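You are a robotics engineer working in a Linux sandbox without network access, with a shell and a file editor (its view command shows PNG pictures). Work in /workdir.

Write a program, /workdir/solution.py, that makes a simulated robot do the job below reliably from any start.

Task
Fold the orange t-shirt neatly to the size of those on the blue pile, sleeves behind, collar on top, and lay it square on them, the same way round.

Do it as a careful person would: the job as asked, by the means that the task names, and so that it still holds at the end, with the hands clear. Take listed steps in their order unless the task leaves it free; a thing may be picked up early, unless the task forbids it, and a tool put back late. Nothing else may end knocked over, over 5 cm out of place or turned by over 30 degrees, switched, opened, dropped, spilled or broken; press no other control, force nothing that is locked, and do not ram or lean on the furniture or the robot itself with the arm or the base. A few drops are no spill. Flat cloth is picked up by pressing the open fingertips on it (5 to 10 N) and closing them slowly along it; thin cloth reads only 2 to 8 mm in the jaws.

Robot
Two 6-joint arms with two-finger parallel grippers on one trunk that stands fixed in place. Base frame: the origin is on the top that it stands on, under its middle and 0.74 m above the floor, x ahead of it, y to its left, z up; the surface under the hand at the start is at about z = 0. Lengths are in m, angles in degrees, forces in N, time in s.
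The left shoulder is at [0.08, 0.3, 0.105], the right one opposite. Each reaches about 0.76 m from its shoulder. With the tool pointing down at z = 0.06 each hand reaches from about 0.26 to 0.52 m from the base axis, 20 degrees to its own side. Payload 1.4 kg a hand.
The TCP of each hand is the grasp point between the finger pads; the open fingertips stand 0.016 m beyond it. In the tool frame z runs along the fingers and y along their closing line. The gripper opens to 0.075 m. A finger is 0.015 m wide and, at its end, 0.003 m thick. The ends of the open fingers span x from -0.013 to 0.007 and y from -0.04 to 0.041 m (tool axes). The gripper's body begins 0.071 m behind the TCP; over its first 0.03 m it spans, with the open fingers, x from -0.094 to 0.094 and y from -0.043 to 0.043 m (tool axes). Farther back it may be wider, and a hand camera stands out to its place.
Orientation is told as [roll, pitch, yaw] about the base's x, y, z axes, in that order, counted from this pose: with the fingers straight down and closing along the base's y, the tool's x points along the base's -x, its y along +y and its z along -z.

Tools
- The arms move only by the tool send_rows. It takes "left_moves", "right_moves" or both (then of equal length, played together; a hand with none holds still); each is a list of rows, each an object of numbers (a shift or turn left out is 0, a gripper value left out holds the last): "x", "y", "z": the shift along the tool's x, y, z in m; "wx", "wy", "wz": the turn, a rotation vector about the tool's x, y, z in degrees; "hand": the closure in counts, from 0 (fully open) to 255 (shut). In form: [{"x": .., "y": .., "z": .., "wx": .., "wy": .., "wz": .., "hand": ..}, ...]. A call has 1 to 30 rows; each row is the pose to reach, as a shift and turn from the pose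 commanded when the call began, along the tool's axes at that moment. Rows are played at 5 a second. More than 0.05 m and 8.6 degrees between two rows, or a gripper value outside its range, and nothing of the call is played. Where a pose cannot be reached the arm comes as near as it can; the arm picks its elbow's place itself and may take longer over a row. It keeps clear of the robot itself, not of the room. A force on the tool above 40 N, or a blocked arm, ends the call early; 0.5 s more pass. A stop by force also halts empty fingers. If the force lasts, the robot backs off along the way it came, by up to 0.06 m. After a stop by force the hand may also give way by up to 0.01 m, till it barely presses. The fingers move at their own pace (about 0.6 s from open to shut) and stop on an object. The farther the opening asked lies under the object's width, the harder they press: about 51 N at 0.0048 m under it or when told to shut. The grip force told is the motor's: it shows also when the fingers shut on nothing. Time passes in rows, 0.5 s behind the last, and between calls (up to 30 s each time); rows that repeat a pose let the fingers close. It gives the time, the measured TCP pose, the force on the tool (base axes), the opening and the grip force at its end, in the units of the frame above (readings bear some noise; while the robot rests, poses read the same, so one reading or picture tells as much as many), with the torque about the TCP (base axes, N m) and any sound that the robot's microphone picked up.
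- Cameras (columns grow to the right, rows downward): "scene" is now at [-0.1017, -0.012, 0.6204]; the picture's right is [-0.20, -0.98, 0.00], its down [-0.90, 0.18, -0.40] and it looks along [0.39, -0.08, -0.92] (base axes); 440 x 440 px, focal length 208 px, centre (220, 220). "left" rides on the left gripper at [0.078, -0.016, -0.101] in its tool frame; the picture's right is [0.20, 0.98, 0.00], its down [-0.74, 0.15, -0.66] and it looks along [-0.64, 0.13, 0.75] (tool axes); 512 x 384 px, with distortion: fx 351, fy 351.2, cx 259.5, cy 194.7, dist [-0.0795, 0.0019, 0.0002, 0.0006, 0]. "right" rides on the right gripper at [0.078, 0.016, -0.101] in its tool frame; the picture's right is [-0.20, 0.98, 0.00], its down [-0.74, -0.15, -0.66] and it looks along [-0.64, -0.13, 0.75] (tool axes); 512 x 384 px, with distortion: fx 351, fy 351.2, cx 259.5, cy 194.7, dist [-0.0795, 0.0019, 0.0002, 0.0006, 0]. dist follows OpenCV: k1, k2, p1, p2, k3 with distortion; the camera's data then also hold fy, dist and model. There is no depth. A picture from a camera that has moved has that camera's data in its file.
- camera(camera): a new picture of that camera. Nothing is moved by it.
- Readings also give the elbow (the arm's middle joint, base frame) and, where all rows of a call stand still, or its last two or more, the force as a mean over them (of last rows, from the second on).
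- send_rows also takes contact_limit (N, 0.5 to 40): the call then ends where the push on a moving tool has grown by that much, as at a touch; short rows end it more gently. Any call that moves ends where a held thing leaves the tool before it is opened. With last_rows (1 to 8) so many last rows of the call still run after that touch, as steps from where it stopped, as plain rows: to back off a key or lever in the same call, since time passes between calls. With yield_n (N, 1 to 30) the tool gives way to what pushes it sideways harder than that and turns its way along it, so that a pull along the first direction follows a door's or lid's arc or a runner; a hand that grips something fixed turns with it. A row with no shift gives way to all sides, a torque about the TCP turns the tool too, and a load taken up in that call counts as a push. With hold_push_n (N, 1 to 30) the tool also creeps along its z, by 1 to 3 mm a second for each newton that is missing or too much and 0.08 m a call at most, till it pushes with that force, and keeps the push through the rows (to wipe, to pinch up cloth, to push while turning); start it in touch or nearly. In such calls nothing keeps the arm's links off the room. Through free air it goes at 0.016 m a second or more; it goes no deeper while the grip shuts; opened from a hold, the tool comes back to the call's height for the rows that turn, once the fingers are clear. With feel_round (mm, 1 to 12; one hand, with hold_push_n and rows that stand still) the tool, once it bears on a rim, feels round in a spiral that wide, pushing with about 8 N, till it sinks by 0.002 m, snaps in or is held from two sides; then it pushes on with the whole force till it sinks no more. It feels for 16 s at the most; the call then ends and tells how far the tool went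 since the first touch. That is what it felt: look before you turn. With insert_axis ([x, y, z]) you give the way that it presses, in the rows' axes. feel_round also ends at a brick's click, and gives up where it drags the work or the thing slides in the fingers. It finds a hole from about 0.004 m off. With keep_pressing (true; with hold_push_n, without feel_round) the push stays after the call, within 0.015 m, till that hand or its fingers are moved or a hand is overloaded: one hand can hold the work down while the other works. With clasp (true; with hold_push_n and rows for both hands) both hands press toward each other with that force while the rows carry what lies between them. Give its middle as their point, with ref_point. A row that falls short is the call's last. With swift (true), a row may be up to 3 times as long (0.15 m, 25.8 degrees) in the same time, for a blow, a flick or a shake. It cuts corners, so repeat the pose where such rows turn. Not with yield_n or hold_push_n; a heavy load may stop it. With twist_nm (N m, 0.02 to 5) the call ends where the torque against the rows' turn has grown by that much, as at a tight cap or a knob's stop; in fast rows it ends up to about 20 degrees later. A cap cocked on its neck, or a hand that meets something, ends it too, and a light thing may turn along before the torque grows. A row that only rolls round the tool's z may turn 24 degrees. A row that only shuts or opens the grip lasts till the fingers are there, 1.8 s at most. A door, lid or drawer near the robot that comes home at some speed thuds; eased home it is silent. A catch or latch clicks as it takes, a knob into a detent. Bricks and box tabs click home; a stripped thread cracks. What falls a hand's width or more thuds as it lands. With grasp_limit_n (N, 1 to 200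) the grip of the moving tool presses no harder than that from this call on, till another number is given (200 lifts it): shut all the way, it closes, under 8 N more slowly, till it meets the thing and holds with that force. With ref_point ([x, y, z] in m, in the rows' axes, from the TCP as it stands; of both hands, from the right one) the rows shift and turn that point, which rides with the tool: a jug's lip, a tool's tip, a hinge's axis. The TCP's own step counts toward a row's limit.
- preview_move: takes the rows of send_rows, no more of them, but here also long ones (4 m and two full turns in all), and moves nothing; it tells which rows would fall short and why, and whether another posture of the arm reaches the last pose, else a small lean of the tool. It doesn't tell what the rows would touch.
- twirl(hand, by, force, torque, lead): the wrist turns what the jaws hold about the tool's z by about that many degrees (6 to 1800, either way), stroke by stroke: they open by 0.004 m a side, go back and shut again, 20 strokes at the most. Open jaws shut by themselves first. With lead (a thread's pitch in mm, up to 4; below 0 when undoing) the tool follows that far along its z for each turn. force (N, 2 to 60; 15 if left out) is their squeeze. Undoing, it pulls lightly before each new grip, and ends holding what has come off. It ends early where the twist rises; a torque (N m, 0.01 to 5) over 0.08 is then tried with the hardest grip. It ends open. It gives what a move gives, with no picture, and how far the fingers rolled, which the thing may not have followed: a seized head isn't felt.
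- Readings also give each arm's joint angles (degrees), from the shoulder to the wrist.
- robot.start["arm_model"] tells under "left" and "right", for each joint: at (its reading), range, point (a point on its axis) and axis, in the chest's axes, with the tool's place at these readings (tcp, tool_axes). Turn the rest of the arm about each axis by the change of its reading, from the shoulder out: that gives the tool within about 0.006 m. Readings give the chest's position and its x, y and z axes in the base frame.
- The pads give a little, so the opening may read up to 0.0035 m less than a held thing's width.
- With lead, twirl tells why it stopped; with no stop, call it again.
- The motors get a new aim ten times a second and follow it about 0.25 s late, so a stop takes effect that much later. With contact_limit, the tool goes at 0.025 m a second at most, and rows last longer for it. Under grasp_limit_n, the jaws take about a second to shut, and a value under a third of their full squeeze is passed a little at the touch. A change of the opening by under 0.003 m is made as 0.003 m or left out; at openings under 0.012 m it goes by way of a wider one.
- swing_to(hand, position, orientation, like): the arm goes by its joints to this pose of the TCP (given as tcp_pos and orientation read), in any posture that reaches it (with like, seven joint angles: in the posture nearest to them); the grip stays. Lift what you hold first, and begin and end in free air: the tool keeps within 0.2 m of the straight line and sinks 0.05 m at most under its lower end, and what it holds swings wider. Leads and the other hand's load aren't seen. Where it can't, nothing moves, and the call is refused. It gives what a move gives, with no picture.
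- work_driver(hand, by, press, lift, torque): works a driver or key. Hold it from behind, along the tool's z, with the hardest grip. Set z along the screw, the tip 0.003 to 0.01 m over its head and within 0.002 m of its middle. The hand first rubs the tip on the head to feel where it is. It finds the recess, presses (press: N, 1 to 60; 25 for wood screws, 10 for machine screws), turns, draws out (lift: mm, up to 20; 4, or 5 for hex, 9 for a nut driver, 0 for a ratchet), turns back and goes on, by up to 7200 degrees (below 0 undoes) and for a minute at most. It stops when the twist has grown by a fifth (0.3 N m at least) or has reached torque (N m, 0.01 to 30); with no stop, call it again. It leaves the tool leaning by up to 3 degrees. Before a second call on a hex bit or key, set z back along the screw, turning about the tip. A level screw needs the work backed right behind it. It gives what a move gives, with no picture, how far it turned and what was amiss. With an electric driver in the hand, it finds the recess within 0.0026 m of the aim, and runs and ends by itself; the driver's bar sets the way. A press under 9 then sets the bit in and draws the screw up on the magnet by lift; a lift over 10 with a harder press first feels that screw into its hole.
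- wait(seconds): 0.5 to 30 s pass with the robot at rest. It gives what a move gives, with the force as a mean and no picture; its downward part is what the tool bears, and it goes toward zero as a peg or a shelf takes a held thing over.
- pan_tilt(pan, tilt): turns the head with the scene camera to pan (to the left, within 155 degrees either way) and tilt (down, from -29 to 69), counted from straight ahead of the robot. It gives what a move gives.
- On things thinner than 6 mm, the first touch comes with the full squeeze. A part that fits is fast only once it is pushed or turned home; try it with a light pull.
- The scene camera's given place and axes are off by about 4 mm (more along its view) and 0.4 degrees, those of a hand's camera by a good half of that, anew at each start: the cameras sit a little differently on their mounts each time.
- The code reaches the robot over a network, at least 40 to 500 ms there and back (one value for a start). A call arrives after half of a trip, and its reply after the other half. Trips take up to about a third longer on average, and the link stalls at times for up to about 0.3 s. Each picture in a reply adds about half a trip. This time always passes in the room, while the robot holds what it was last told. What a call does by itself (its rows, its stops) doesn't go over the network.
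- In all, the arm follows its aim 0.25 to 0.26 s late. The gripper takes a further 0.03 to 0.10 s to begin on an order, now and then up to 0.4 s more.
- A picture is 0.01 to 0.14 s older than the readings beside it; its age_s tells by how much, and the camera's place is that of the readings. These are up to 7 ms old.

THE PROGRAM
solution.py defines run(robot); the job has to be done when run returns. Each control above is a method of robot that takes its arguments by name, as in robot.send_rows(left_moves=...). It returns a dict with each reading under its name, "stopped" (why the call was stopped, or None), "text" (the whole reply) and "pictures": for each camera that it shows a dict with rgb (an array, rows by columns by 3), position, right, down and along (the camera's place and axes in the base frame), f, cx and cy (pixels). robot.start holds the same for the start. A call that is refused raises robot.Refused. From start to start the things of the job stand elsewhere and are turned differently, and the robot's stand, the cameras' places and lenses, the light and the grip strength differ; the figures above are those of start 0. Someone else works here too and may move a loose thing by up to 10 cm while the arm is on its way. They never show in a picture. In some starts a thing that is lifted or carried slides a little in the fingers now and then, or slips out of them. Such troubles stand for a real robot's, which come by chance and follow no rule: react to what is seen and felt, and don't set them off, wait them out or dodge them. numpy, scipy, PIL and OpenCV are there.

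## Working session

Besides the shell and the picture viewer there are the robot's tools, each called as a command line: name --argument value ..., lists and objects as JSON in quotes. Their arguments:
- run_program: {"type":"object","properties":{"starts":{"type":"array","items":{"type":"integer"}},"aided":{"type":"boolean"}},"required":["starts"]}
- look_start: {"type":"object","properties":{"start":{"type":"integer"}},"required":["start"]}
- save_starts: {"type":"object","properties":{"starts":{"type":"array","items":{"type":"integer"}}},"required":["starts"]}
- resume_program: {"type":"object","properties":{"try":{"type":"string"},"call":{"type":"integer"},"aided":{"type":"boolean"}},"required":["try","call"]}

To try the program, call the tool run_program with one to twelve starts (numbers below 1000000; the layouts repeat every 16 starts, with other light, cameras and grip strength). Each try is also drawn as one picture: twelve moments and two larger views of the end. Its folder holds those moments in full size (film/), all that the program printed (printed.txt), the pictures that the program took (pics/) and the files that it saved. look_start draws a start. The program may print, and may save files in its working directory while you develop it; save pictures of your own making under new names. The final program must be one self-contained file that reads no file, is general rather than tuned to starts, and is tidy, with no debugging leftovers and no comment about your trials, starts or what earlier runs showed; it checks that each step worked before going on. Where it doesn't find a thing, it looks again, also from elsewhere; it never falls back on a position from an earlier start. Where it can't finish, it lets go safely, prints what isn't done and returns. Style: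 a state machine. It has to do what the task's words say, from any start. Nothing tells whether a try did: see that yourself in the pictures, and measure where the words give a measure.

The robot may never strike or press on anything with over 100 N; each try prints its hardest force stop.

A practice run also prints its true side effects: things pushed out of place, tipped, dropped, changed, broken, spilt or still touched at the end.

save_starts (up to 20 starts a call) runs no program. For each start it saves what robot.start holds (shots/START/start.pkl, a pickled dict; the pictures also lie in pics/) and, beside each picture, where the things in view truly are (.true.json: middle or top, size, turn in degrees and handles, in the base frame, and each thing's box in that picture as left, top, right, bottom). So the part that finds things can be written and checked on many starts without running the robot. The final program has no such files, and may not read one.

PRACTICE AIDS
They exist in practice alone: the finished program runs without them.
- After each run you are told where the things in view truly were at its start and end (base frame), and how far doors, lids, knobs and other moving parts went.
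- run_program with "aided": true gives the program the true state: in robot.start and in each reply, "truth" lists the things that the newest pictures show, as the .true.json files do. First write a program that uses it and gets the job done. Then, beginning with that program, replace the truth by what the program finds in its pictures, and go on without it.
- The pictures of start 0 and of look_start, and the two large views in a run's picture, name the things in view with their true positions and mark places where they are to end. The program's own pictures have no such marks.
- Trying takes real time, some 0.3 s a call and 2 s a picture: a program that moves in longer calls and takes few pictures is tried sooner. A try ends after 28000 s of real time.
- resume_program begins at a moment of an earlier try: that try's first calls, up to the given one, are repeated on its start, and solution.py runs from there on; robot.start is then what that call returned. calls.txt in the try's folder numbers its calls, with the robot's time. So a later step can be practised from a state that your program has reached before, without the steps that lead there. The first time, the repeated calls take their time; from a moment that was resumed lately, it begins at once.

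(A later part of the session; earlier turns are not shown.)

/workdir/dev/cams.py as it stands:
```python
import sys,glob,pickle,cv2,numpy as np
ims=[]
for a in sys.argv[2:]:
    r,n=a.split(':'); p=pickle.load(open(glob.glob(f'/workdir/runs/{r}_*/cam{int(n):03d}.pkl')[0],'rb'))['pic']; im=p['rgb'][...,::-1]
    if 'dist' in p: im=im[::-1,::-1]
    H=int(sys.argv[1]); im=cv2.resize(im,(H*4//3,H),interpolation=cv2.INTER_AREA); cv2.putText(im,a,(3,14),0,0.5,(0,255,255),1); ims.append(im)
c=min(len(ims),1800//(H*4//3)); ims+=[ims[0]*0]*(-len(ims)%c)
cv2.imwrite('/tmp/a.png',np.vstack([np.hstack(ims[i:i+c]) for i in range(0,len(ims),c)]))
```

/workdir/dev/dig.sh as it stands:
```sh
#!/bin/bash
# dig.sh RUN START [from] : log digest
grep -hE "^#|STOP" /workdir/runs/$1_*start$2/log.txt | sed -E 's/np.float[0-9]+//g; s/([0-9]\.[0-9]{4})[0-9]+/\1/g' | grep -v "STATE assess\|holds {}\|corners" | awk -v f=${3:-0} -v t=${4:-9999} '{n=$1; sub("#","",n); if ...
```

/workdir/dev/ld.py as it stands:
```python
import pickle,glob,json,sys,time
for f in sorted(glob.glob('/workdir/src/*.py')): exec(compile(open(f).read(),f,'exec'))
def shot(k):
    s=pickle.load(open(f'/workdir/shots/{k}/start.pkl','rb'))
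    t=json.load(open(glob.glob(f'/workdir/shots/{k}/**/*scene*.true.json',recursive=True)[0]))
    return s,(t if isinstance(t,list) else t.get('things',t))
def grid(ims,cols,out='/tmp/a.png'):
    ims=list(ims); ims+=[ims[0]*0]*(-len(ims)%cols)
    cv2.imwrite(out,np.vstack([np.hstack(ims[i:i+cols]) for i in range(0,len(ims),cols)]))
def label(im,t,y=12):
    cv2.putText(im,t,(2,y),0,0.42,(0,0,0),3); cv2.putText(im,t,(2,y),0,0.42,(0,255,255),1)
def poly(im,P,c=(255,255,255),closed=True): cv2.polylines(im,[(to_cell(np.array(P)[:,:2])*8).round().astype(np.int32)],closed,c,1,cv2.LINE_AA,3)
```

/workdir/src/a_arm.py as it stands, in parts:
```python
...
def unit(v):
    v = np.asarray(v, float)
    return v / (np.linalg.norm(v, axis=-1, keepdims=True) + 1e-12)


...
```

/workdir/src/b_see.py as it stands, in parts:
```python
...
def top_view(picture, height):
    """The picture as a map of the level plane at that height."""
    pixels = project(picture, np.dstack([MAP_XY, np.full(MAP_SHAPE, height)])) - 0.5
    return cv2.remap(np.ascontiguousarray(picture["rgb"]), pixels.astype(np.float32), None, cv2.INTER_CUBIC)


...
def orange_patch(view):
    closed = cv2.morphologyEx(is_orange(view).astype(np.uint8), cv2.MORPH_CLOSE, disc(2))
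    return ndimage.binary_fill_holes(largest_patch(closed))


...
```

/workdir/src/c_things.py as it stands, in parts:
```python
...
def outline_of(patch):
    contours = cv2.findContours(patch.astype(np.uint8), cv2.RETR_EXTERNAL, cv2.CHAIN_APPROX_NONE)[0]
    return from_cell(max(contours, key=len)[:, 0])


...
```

View /tmp/a.png

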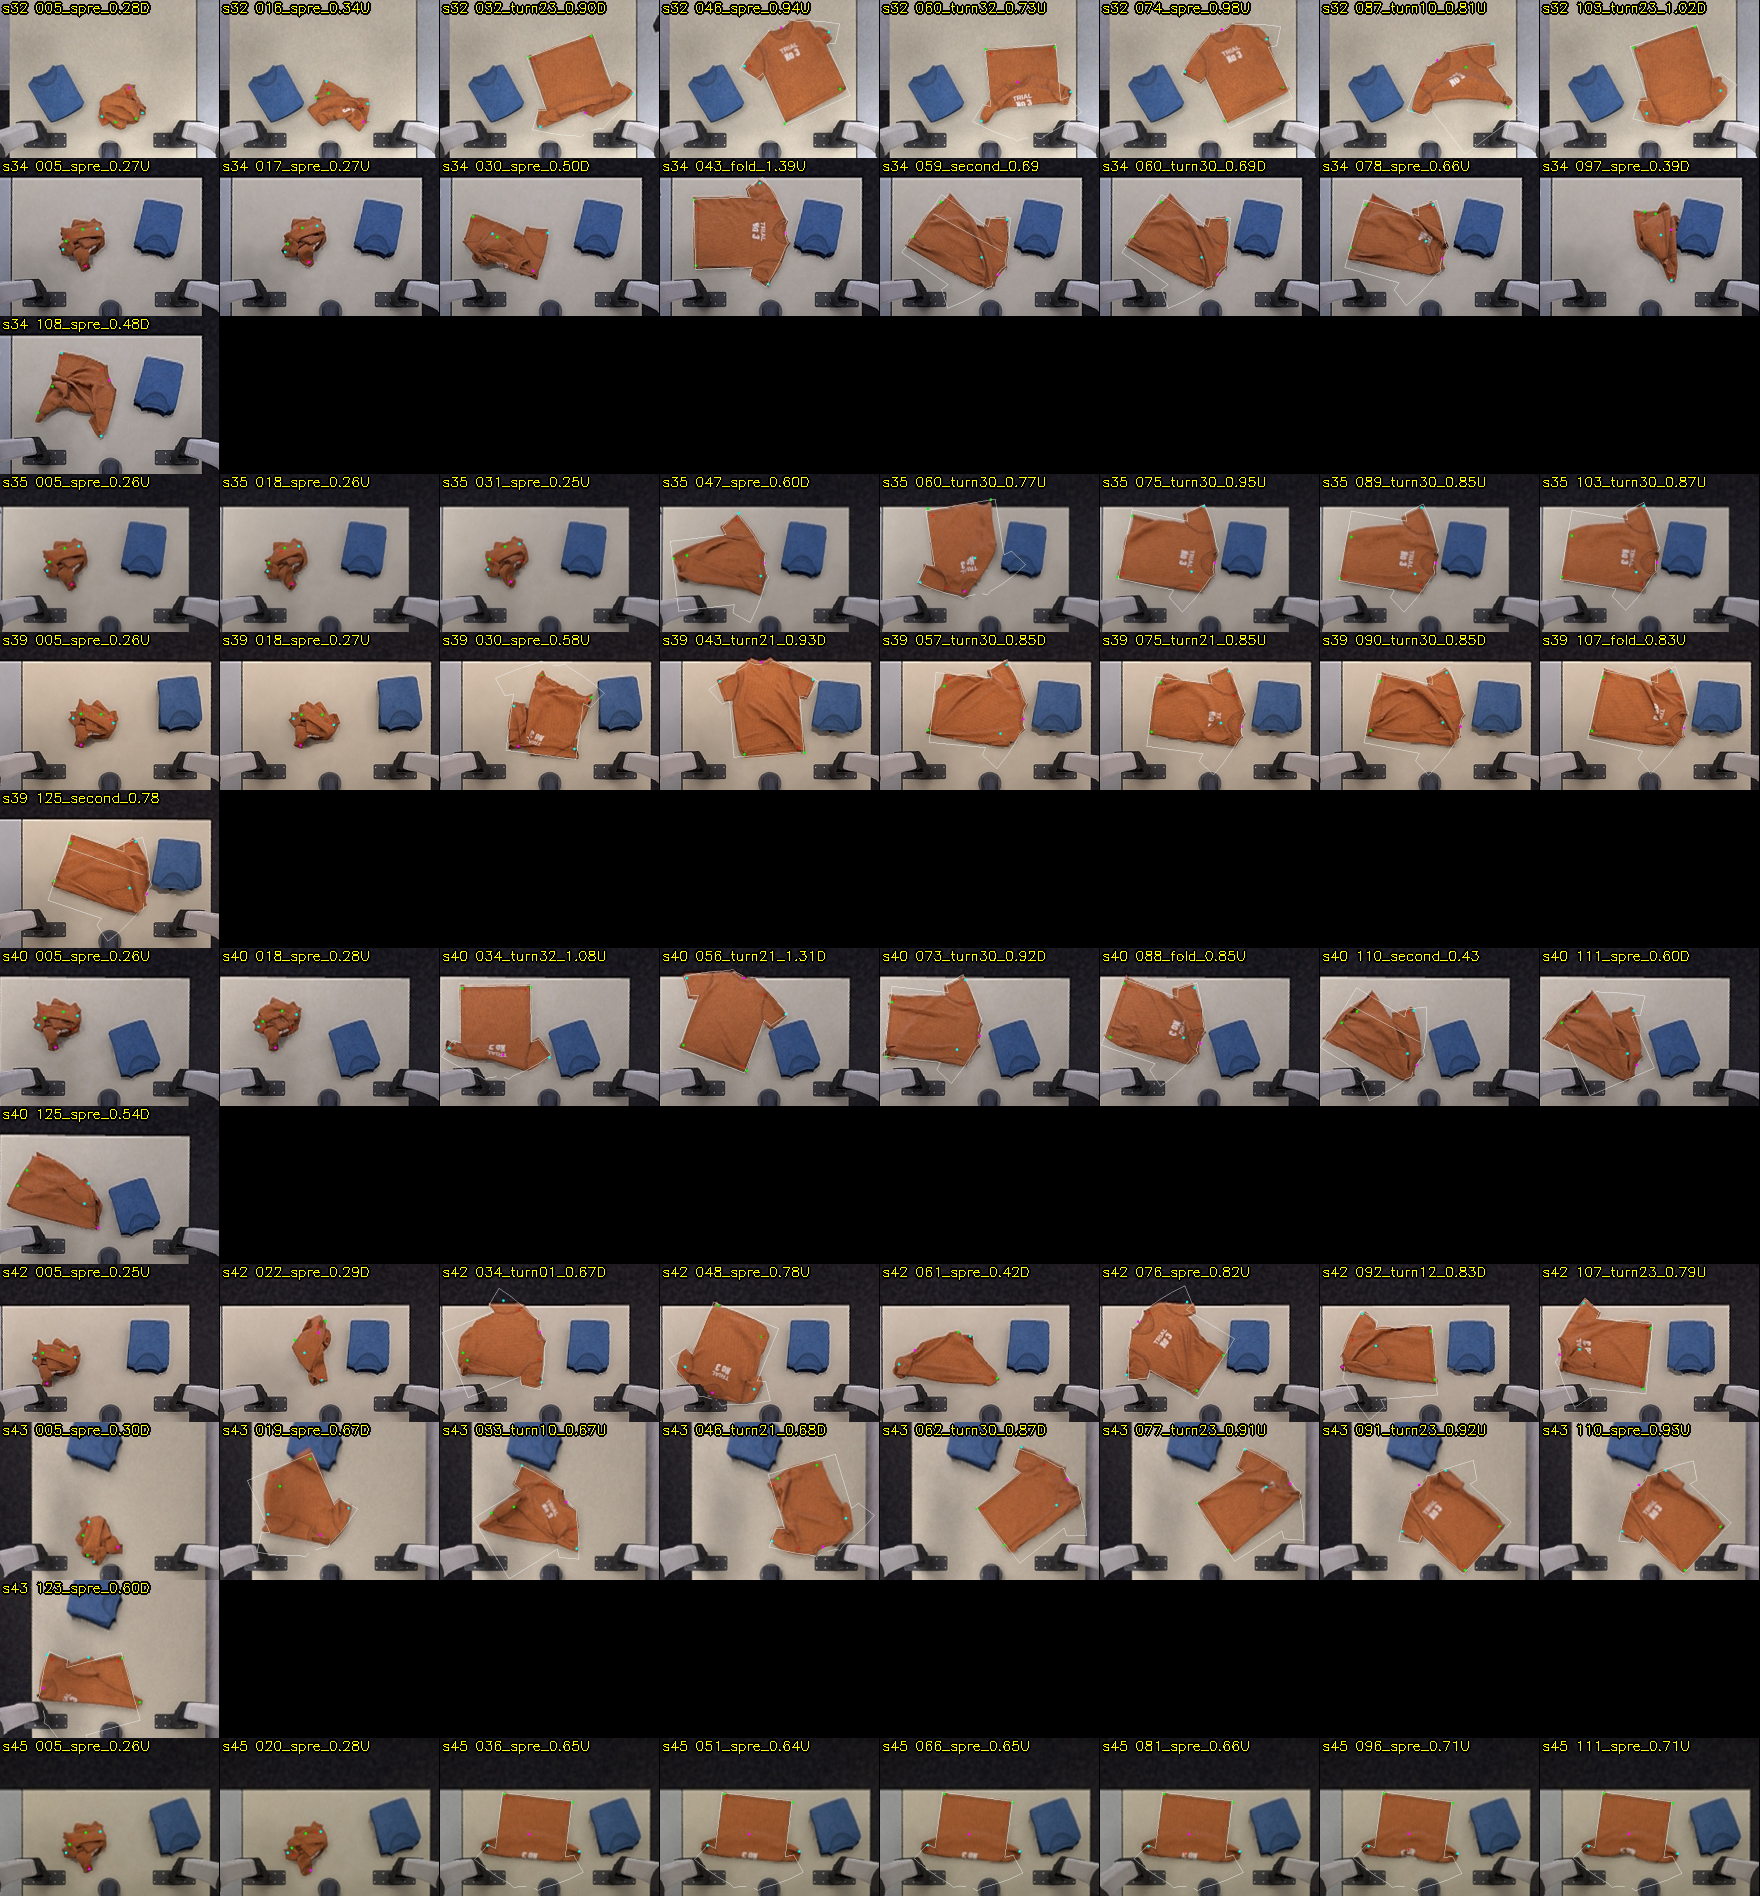

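```bash
cd /workdir; cat > dev/big.py <<'E'
import sys,glob,cv2,numpy as np
# big.py W run:start:callprefix ...  : saved top views, larger
W=int(sys.argv[1]); ims=[]
for a in sys.argv[2:]:
    r,s,*ns=a.split(':')
    for n in ns:
        f=sorted(glob.glob(f'/workdir/runs/{r}_start{s}/t{int(n):03d}_*.jpg'))[-1]; im=cv2.imread(f)
        m=(im[...,2].astype(int)-im[...,0]>70); ys,xs=np.nonzero(m); cx,cy=int(np.median(xs)),int(np.median(ys))
        im=cv2.getRectSubPix(im,(310,260),(float(cx),float(cy))); im=cv2.resize(im,(W,W*26//31),interpolation=cv2.INTER_CUBIC)
        t=f's{s} '+f.split('/')[-1][1:-4]; cv2.putText(im,t,(2,12),0,0.45,(0,0,0),3); cv2.putText(im,t,(2,12),0,0.45,(0,255,255),1); ims.append(im)
c=min(len(ims),1780//W); ims+=[ims[0]*0]*(-len(ims)%c)
cv2.imwrite('/tmp/a.png',np.vstack([np.hstack(ims[i:i+c]) for i in range(0,len(ims),c)]))
E
for s in 33 37 41 44; do ls runs/068_start$s/t*.jpg | sed 's/.*\///' | tr '\n' ' '; echo; done; dev/dig.sh 068 34 43 59; dev/dig.sh 068 40 88 110
```

```text
t005_spre_0.26U.jpg t018_spre_0.27U.jpg t035_turn32_0.70U.jpg t050_turn21_1.07D.jpg t066_turn30_1.23D.jpg t082_fold_0.90U.jpg t096_second_0.87.jpg t106_strip.jpg 
t005_spre_0.27U.jpg t027_spre_0.74D.jpg t040_spre_0.50U.jpg t057_turn45_0.76D.jpg t074_turn23_0.83D.jpg t089_turn21_1.09D.jpg t107_turn30_1.10D.jpg t122_fold_0.95U.jpg 
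t005_spre_0.26U.jpg t024_spre_0.66D.jpg t036_spre_0.47U.jpg t050_spre_0.52D.jpg t063_turn32_0.85D.jpg t078_turn30_1.03U.jpg t093_turn21_1.14D.jpg t107_turn30_1.16D.jpg t122_fold_0.90U.jpg 
t005_spre_0.29D.jpg t022_spre_0.64U.jpg t035_turn45_0.71D.jpg t052_turn23_0.94D.jpg t067_fold_1.00U.jpg t083_second_0.82.jpg t093_strip.jpg 
#43 t77 FIT 1.39 up 1 exp 0 [0.91, 1.0, 1.0, 1.0, 1.0, 0.81] hem 1.00
#43 t77 STATE fold_first_side
#46 t81 shift left [-0.002  0.008] fit 0.98 lag [ 0.0007  0.0003 -0.0022] tilt 0
#47 t81 shift right [-0.008  0.006] fit 0.92 lag [-0.0003  0.0012 -0.0006] tilt 15
#48 t83 touch {'left': ([-0.0014, 0.0004, -0.009], 4.4), 'right': ([0.0003, 0.0008, -0.0089], 4.5)}
#49 t86 held {'left': 0.002, 'right': 0.0037}
#50 t88 span 0.355 lag -0.0003
#51 t89 span 0.363 lag 0.0021
#52 t90 span 0.371 lag 0.0047
#53 t91 span 0.379 lag 0.0059
#54 t92 span 0.387 lag 0.0093
#55 t93 span 0.395 lag 0.0127
#55 t93 lay [0.21 0.21] -28.0 depth 0.362 20 20
#57 t99 STATE fold_second_side
#59 t101 FOLD1 fit 0.69 edge [0.089 0.125] dev 0.003 sleeve -0.2409 0.1217 hem -0.1835 0.3955
#88 t148 FIT 0.85 up 1 exp 1 [0.45, 1.0, 1.0, 0.24, 0.0, 0.62] hem 0.92
#88 t148 STATE fold_first_side
#91 t151 shift left [0.    0.004] fit 0.96 lag [-0.0023 -0.0013  0.0013] tilt 0
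#92 t151 shift right [-0.004  0.004] fit 0.99 lag [ 0.0006 -0.0007 -0.0012] tilt 10
#93 t153 touch {'left': ([-0.0024, 0.0011, -0.0113], 2.3), 'right': ([-0.0004, 0.0016, -0.0108], 6.3)}
#94 t161 held {'left': 0.0, 'right': 0.0031}
#96 t164 touch {'left': ([-0.0015, 0.0012, -0.0135], 7.4)}
#97 t168 held {'left': 0.0021}
#98 t170 span 0.355 lag 0.0024
#99 t171 span 0.363 lag 0.0059
#100 t172 span 0.371 lag 0.0050
#101 t173 span 0.379 lag 0.0050
#102 t174 span 0.387 lag 0.0048
#103 t174 span 0.395 lag 0.0076
#104 t175 span 0.403 lag 0.0082
#105 t176 span 0.411 lag 0.0102
#106 t177 span 0.419 lag 0.0114
#106 t177 lay [0.18 0.3 ] -28.0 depth 0.362 20 22
#108 t184 STATE fold_second_side
#110 t186 FOLD1 fit 0.43 edge [0.092 0.113] dev 0.007 sleeve -0.2144 0.1639 hem -0.1807 0.3567
```

```bash
cd /workdir; python3 dev/big.py 355 068:33:50:66:82:96:106 068:34:43:59 068:44:67:83:93 068:40:56:73:88:110 068:39:43 068:39:57 068:37:89:107:122 068:41:93 068:41:107:122
```

```text
(no output)
```

View /tmp/a.png

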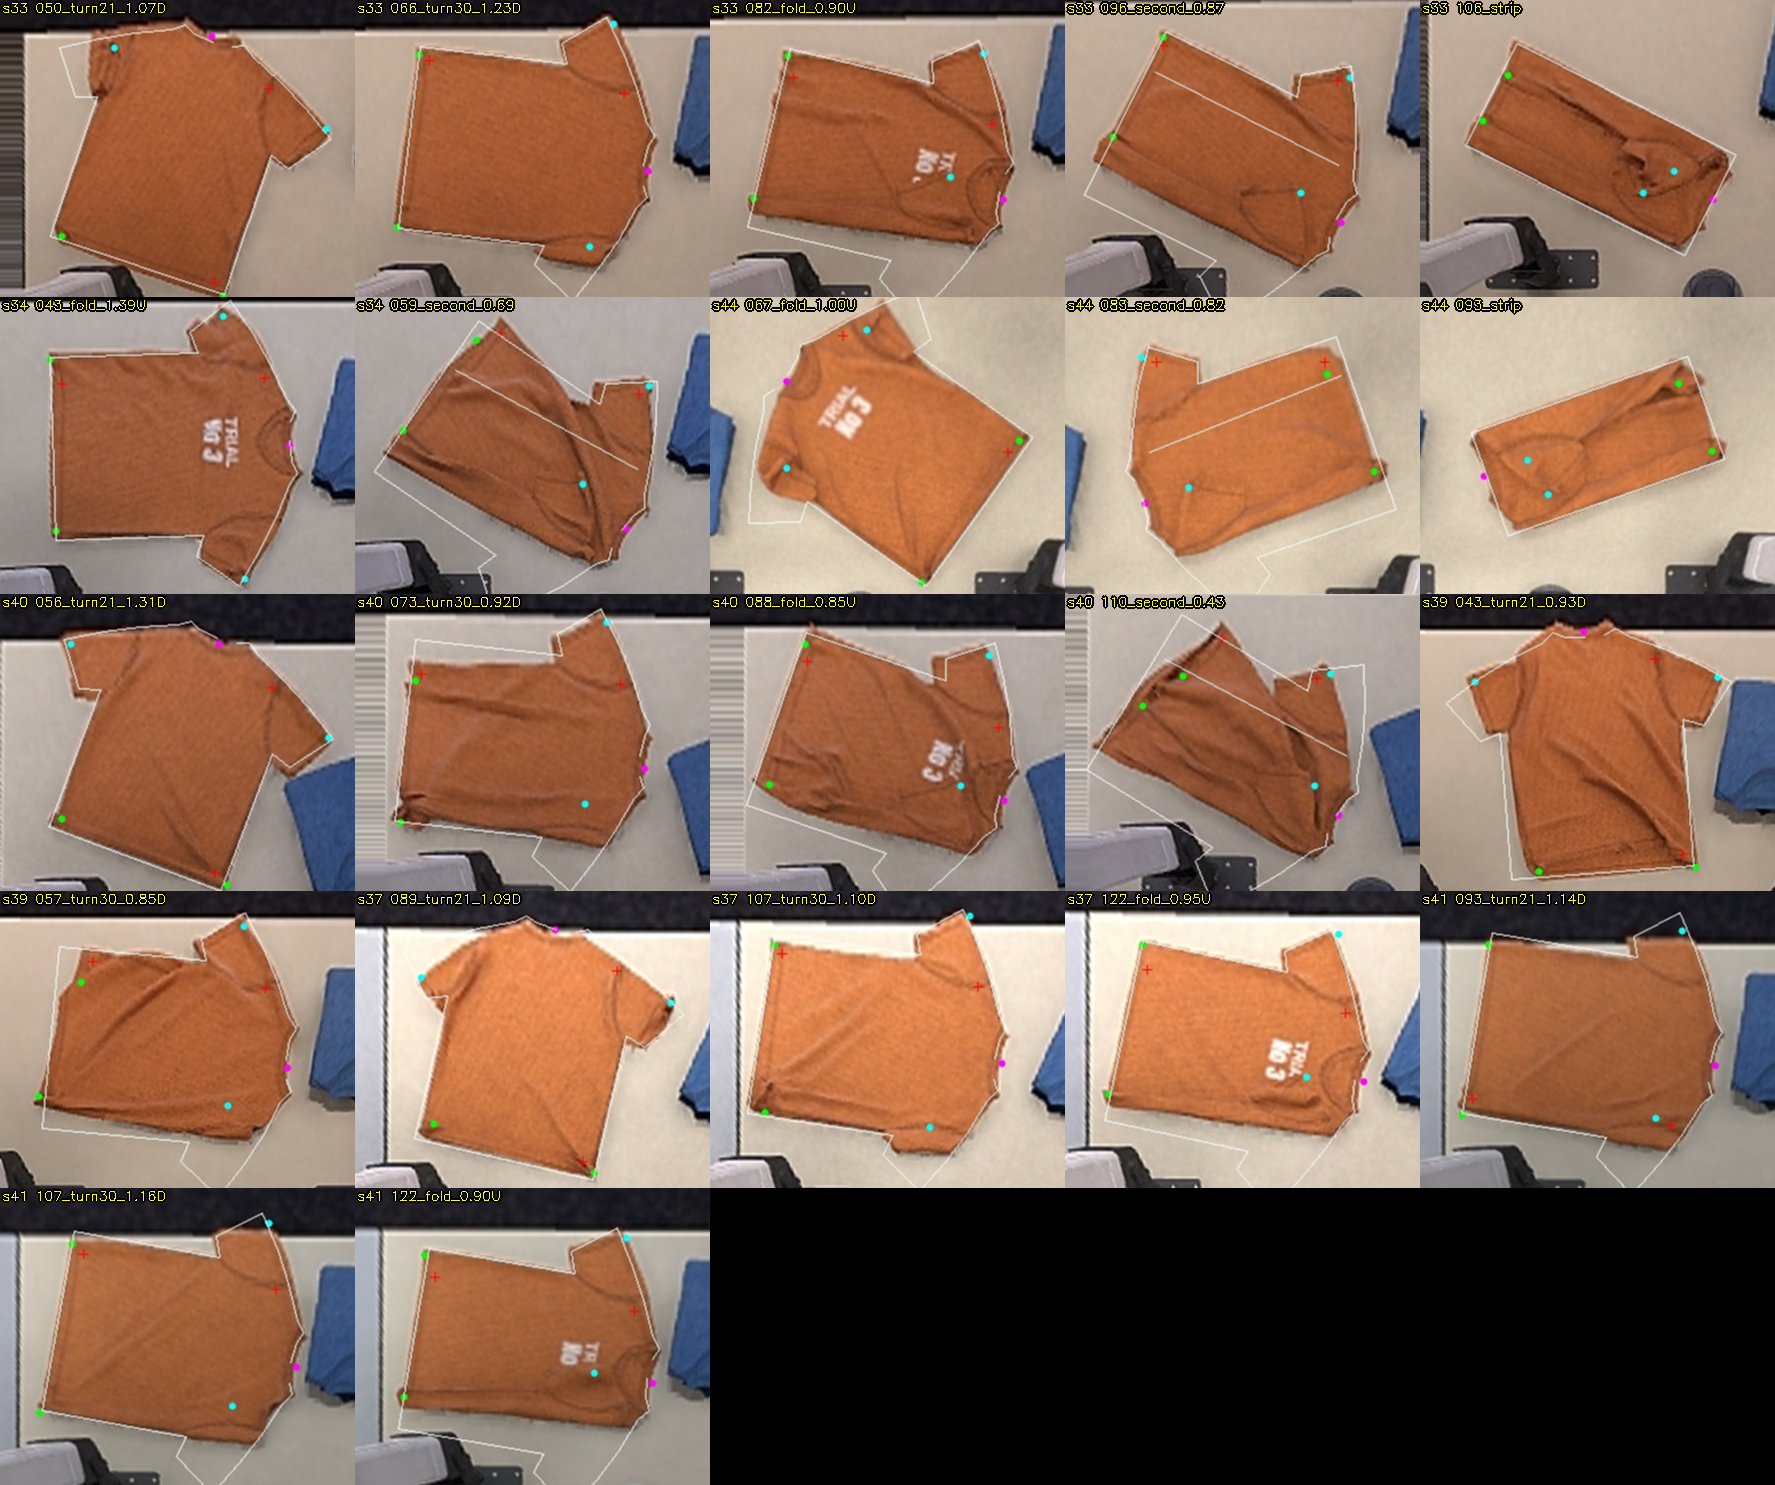

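```bash
cd /workdir; dev/dig.sh 068 45 36 50; grep -E "corners" runs/068_start45/log.txt | sed -n 3,4p | cut -c1-330; echo; grep -E "FIT|holds" runs/068_start32/log.txt | sed -n 7,12p| cut -c1-200;  echo; dev/dig.sh 068 41 122 140; echo;  dev/dig.sh 068 35 5 16; python3 dev/big.py 440 068:45:36:51 068:32:46:74; cp /tmp/a.png /tmp/b.png; python3 dev/cams.py 330 068_start45/../068:39 2>/dev/null; python3 - <<'E'
import pickle,cv2,numpy as np,glob
ims=[]
for f in ['runs/068_start45/cam039.pkl','runs/068_start45/cam040.pkl']+sorted(glob.glob('runs/068_start35/cam00*.pkl'))[-2:]:
    p=pickle.load(open('/workdir/'+f,'rb'))['pic']; ims.append(cv2.resize(p['rgb'][::-1,::-1,::-1],(440,330)))
cv2.imwrite('/tmp/a.png',np.vstack([cv2.imread('/tmp/b.png'),np.hstack(ims)]))
E
```

```text
#36 t68 FIT 0.65 up 1 exp 0 [0.0, 0.0, 1.0, 1.0, 0.18, 0.12] hem 1.00
#36 t68 STATE spread
#39 t72 shift left [ 0.002 -0.01 ] fit 0.96 lag [-0.0127 -0.0049 -0.0384] tilt 4
#40 t72 shift right [ 0.    -0.004] fit 0.98 lag [-0.0088 -0.0006 -0.0208] tilt 4
#41 t74 touch {'left': ([-0.0152, -0.0041, -0.0386], 1.5), 'right': ([-0.0097, -0.0021, -0.0229], 1.5)}
#42 t77 held {'left': 0.0, 'right': 0.0}
#44 t80 touch {'left': ([-0.0152, -0.0044, -0.0395], 0.9), 'right': ([-0.0103, -0.003, -0.0245], 1.5)}
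#45 t82 held {'left': 0.0, 'right': 0.0}
#47 t86 touch {'left': ([-0.0159, -0.0035, -0.0388], 1.1), 'right': ([-0.0114, -0.0017, -0.0249], 0.0)}
#48 t88 held {'left': 0.0, 'right': 0.0}
#48 t88 TROUBLE the fingers keep closing on nothing
#48 t88 STATE recover
#36 t68 corners [([0.43, 0.19], 0.98), ([0.2, 0.28], 0.42), ([0.18, 0.14], 0.11), ([0.18, 0.11], 0.31), ([0.17, 0.04], 0.2), ([0.16, -0.11], 0.45), ([0.39, -0.07], 0.93)] (('left', 0), ('right', 6))
#51 t92 corners [([0.43, 0.19], 0.98), ([0.2, 0.28], 0.42), ([0.18, 0.14], 0.12), ([0.18, 0.11], 0.31), ([0.17, 0.04], 0.2), ([0.16, -0.11], 0.45), ([0.39, -0.07], 0.93)] (('left', 0), ('right', 6))

#46 t92 FIT 0.94 up 1 exp 1 [0.64, 1.0, 0.88, 0.29, 0.0, 0.75] hem 0.14
#46 t92 holds {}
#60 t115 FIT 0.73 up 1 exp 0 [0.0, 0.0, 1.0, 1.0, 0.0, 0.0] hem 1.00
#60 t115 holds {(2, 3): 47.4, (3, 2): 3.9}
#74 t140 FIT 0.98 up 1 exp 1 [0.64, 1.0, 0.35, 0.29, 0.0, 1.0] hem 0.00
#74 t140 holds {}

#122 t205 FIT 0.90 up 1 exp 1 [0.09, 1.0, 1.0, 0.29, 0.0, 1.0] hem 0.95
#122 t205 STATE fold_first_side
#125 t209 shift left [-0.004  0.004] fit 0.99 lag [-0.0008  0.0008 -0.0035] tilt 10
#126 t209 shift right [0.    0.006] fit 0.98 lag [ 0.0012 -0.0019 -0.0017] tilt 0
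#127 t211 touch {'left': ([-0.0024, 0.0007, -0.0099], 5.9), 'right': ([-0.0009, -0.0008, -0.0086], 4.0)}
#128 t214 held {'left': 0.0, 'right': 0.0031}
#130 t217 touch {'left': ([-0.0039, 0.0002, -0.0116], 7.7)}
#131 t219 held {'left': 0.0}
#133 t222 touch {'left': ([-0.0051, -0.0004, -0.014], 8.5)}
#134 t224 held {'left': 0.0}
#134 t224 TROUBLE the fingers keep closing on nothing
#134 t224 STATE recover

#5 t6 pile [ 0.341 -0.149] 171.0 0.2163 0.1834 0.558 {'left': (0.496), 'right': (0.364)} {'left': (0.486), 'right': (0.4539)}
#5 t6 FIT 0.26 up 1 exp 0 [0.0, 0.55, 0.0, 0.0, 0.0, 0.56] hem 0.00
#5 t6 STATE spread
#8 t17 touch {'left': ([-0.0018, 0.0005, -0.005], 3.4), 'right': ([0.0014, -0.0008, -0.0104], 4.9)}
#9 t20 held {'left': 0.0021, 'right': 0.0}
#11 t23 touch {'right': ([0.0011, -0.0011, -0.0123], 5.5)}
#12 t26 held {'right': 0.0}
#14 t30 touch {'right': ([0.0016, -0.0012, -0.0139], 6.6)}
#15 t33 held {'right': 0.0}
#15 t33 TROUBLE the fingers keep closing on nothing
#15 t33 STATE recoverTraceback (most recent call last):
  File "<stdin>", line 5, in <module>
    return _nx.concatenate(arrs, 0, dtype=dtype, casting=casting)
           ~~~~~~~~~~~~~~~^^^^^^^^^^^^^^^^^^^^^^^^^^^^^^^^^^^^^^^
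ValueError: all the input array dimensions except for the concatenation axis must match exactly, but along dimension 1, the array at index 0 has size 1760 and the array at index 1 has size 1320
```

View /tmp/a.png

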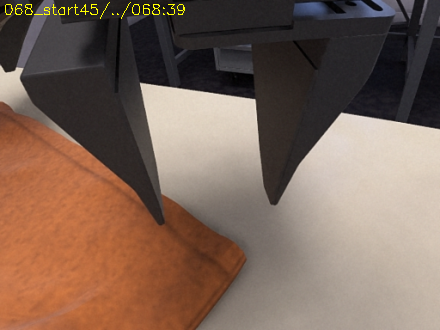

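```bash
cd /workdir; cat > dev/t_box.py <<'E'
exec(open('/workdir/dev/ld.py').read())
for f in ['068_start34/cam043','068_start33/cam106','080_start33/cam004','080_start33/cam020']:
    d=pickle.load(open(f'/workdir/runs/{f}.pkl','rb')); t=[x for x in d['truth'] if 'orange' in x['name']][0]
    c=np.array(t['corners'])[:,:2]; m=c.mean(0); e1=c[1]-c[0]; e2=c[2]-c[1]; R=np.c_[unit(e1),unit(e2)]
    print(f,'half',np.linalg.norm(e1)/2,np.linalg.norm(e2)/2,'own',((np.array(t['own_corners'])[:,:2]-m)@R).round(3).tolist(),'neck',((np.array(t['neck'])[:2]-m)@R).round(3))
    for h in (0.003,0.012) if 'cam020' not in f else (0.045,0.06):
        o=(outline_of(orange_patch(top_view(d['pic'],h)))-m)@R; print('    seen',h,o.min(0).round(3),o.max(0).round(3))
print(json.dumps(d['truth'])[:1500])
E
python3 dev/t_box.py
```

```text
068_start34/cam043 half 0.16810859585398955 0.1545 own [[0.139, -0.158], [0.181, 0.142], [-0.129, 0.227], [-0.172, -0.233]] neck [-0.247 -0.008]
    seen 0.003 [-0.265 -0.252] [0.191 0.236]
    seen 0.012 [-0.262 -0.242] [0.187 0.238]
068_start33/cam106 half 0.09838699100999074 0.20461243852708466 own [[0.043, -0.201], [-0.047, -0.196], [0.032, 0.106], [-0.026, 0.137]] neck [-0.012  0.219]
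    seen 0.003 [-0.109 -0.219] [0.097 0.229]
    seen 0.012 [-0.105 -0.211] [0.098 0.231]
080_start33/cam004 half 0.08823831367382311 0.10332594059576714 own [[0.044, -0.064], [-0.042, -0.065], [0.012, -0.008], [-0.03, -0.045]] neck [-0.026 -0.12 ]
    seen 0.003 [-0.119 -0.14 ] [0.101 0.11 ]
    seen 0.012 [-0.114 -0.132] [0.104 0.113]
080_start33/cam020 half 0.10272414516558413 0.09633794683301072 own [[0.069, 0.055], [0.069, -0.036], [0.012, 0.017], [0.052, -0.024]] neck [ 0.12  -0.026]
    seen 0.045 [-0.145 -0.11 ] [0.124 0.11 ]
    seen 0.06 [-0.129 -0.11 ] [0.134 0.105]
[{"name": "orange t-shirt", "centre": [0.415, -0.185, 0.053], "corners": [[0.526, -0.118, 0.061], [0.326, -0.071, 0.047], [0.294, -0.261, 0.049], [0.498, -0.295, 0.059]], "top_z": 0.082, "own_corners": [[0.33, -0.228, 0.048], [0.351, -0.14, 0.05], [0.395, -0.201, 0.046], [0.365, -0.154, 0.059]], "lies_open": 0.31, "neck": [0.298, -0.141, 0.043]}, {"name": "folded blue t-shirt", "centre": [0.404, -0.183, 0.031], "size": [0.189, 0.229, 0.021], "yaw": 81.0, "tilt": 0, "foot_top_z": [0.021, 0.042]}, {"name": "folded blue t-shirt", "centre": [0.394, -0.181, 0.01], "size": [0.189, 0.229, 0.021], "yaw": 78.0, "tilt": 0, "foot_top_z": [-0.002, 0.022]}]
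```

```bash
cd /workdir; cat dev/dry.py dev/fake.py; cat dev/pinches.py | head -30
```

```text
# dry run with an ideal shirt: checks that every planned move is within reach
import sys,os
sys.path.insert(0,'/workdir/dev')
from fake import Fake
exec(open('/workdir/dev/ld.py').read()); exec(open('/workdir/dev/dbg.py').read())
TIME_CAP=600
sighted=lambda h,s,spot,*a:spot
real_look=Job.look; real_lay=Held.lay_down; real_fold=fold_over
W={}
def draw(P,up):
    v=np.full(MAP_SHAPE+(3,),170,np.uint8); v[filled(P)]=(200,90,40)
    if up is not None: v[filled(up)]=(230,230,230)
    return v
def look(self):
    v=real_look(self); W['job']=self
    return W.get('view',v)
PRINT=np.array([[-.02,.12],[.02,.12],[.02,.15],[-.02,.15]])
def lay(self,l,d):
    real_lay(self,l,d); J=W['job']; st=sys._getframe(1).f_code.co_name
    O=SHIRT_OUTLINE
    if st=='spread': hold=HANDLES[list(HOLDS[W['h']])]
    elif st=='turn_over': hold=HANDLES[list(HOLDS[J.take.hold])]
    else: hold=J.planner.fold_hold; O=O.copy(); O[:,0]=J.planner.first_side*np.minimum(O[:,0]*J.planner.first_side,0.095)
    P,up=as_held(hold,O); W['view']=draw(l.place(P),l.place(as_held(hold,PRINT)[0]) if up else None); W['l']=l
def taut(self,station,step):
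    if len(self.sides)==2:
        self.span=W.get('span',0.42) if step>0.03 else self.span+0.01; self.go([station])
Held.pull_taut=taut
Held.lay_down=lay; Job.look=look
def fold(h,i,r):
    real_fold(h,i,r); J=W['job']; O=SHIRT_OUTLINE.copy(); O[:,0]=O[:,0].clip(-.0925,.0925); W['view']=draw(W['l'].place(as_held(J.planner.fold_hold,O)[0]),None)
fold_over=fold
for a in sys.argv[1:]:
    st,h=(a.split(':')+['0'])[:2]; W.clear(); W["span"]=[0.25,0.34,0.45,0.5][(int(st)+int(h))%4]; W['h']=int(h)
    os.makedirs(f'/tmp/fk_start{st}',exist_ok=True); os.chdir(f'/tmp/fk_start{st}'); os.system('rm -f *.jpg *.pkl')
    f=Fake(int(st)); t0=time.process_time(); run(f)
    print(a,'clock',round(f.r['clock']),'cpu %.0f'%(time.process_time()-t0),' '.join(l.split()[-1][:6] for l in open('log.txt') if 'STATE' in l and 'assess' not in l),flush=True)
# dry run of solution.py against a robot that only follows rows and replays one picture
import sys,os,pickle,numpy as np,runpy
from scipy.spatial.transform import Rotation as Rot
class Fake:
    class Refused(Exception): pass
    def __init__(s,st,pics=None):
        s.start=pickle.load(open(f'/workdir/shots/{st}/start.pkl','rb')); s.r={k:v for k,v in s.start.items() if k!='pictures'}; s.r['text']=''; s.pics=pics
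    def pan_tilt(s,**k): return dict(s.r)
    def wait(s,**k): return dict(s.r)
    def swing_to(s,hand,position,orientation): s.r[hand+'_tcp_pos']=position; s.r[hand+'_orientation']=orientation; return dict(s.r)
    def camera(s,camera):
        if s.pics and camera=='scene':
            d=pickle.load(open(s.pics.pop(0) if len(s.pics)>1 else s.pics[0],'rb')); return {'pictures':{camera:d['pic']},'truth':d['truth'],'stopped':None}
        return {'pictures':{camera:s.start['pictures'][camera]},'stopped':None}
    def send_rows(s,swift=False,**k):
        R0=np.diag([-1.,1,-1]); sc=3 if swift else 1
        for h in ('left','right'):
            rows=k.get(h+'_moves')
            if not rows: continue
            assert len(rows)<=30
            lp=np.zeros(3); lr=Rot.identity()
            for r in rows:
                p=np.array([r[a] for a in 'xyz']); w=Rot.from_rotvec([r['w'+a] for a in 'xyz'],degrees=True)
                assert np.linalg.norm(p-lp)<=0.05*sc and np.degrees((w*lr.inv()).magnitude())<=8.6*sc,(p-lp,np.degrees((w*lr.inv()).magnitude()))
                lp,lr=p,w
            R=Rot.from_euler('xyz',s.r[h+'_orientation'],degrees=True).as_matrix()@R0
            s.r[h+'_tcp_pos']=list((np.array(s.r[h+'_tcp_pos'])+R@lp).round(5)); s.r[h+'_orientation']=list(Rot.from_matrix(R@lr.as_matrix()@R0).as_euler('xyz',degrees=True))
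            s.r[h+'_tcp_pos']=[float(v) for v in s.r[h+'_tcp_pos']]
            s.r[h+'_gripper_width']=max(0.003,0.075*(1-rows[-1]['hand']/255)); s.r[h+'_grip_force']=50; n=len(rows)
        s.r['clock']+=0.2*n+0.7
        return dict(s.r)
if __name__=='__main__':
    for st in sys.argv[1:]:
        os.makedirs(f'/tmp/fk_start{st}',exist_ok=True); os.chdir(f'/tmp/fk_start{st}')
        f=Fake(int(st)); runpy.run_path('/workdir/solution.py')['run'](f); print(st,'clock',round(f.r['clock']))
import sys,glob,re,ast,numpy as np
rows=[]
for d in sorted(glob.glob(f'/workdir/runs/{sys.argv[1]}_*')):
    L=open(d+'/log.txt').read().split('\n'); st=''; fit=0; att=0
    for i,l in enumerate(L):
        if 'STATE' in l: st=l.split()[-1]; att=0
        if ' FIT ' in l: fit=float(l.split()[3])
        if ' touch ' in l:
            T=ast.literal_eval(l[l.index('{'):l.rindex('}')+1]); prev=L[i-1]; nxt=L[i+1]+L[i+2]
            for s,(lag,f) in T.items():
                p=np.array(ast.literal_eval(re.search(s[0].upper()+r' (\[[^]]*\])',prev).group(1)))
                r=np.hypot(p[0]-0.06,p[1]-(0.3 if s=='left' else -0.3))
                w=re.search(r"held .*'%s': ([0-9.]+)"%s,nxt); w=float(w.group(1)) if w else (-1 if '(%s hand)'%s in nxt else -2)
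                rows.append((d.split('start')[1],l.split()[0],st[:6],fit,att,s[0],r,p[2],lag[2],f,w))
            att+=1
print(len(rows))
for r in rows:
    if -2<r[-1]<0.0004: print('s%s %s %s fit%.2f att%d %s r%.2f z%.4f lag%.4f F%.1f w%s'%r)
R=np.array([r[6:] for r in rows if r[3]>0.4 and r[-1]>-2]); ok=R[:,-1]>0.0004
print('flat',ok.mean(),len(ok))
for a,b in ((0,3),(3,4),(4,5),(5,7),(7,10),(10,30)):
    m=(R[:,3]>=a)&(R[:,3]<b); print('F',a,b,m.sum(),ok[m].mean().round(2))
for a,b in ((0,.2),(.2,.3),(.3,.4),(.4,.5),(.5,.55),(.55,.8)):
    m=(R[:,0]>=a)&(R[:,0]<b); print('r',a,b,m.sum(),ok[m].mean().round(2),'F/lag',np.median(R[m,3]/-R[m,2]).round())
```

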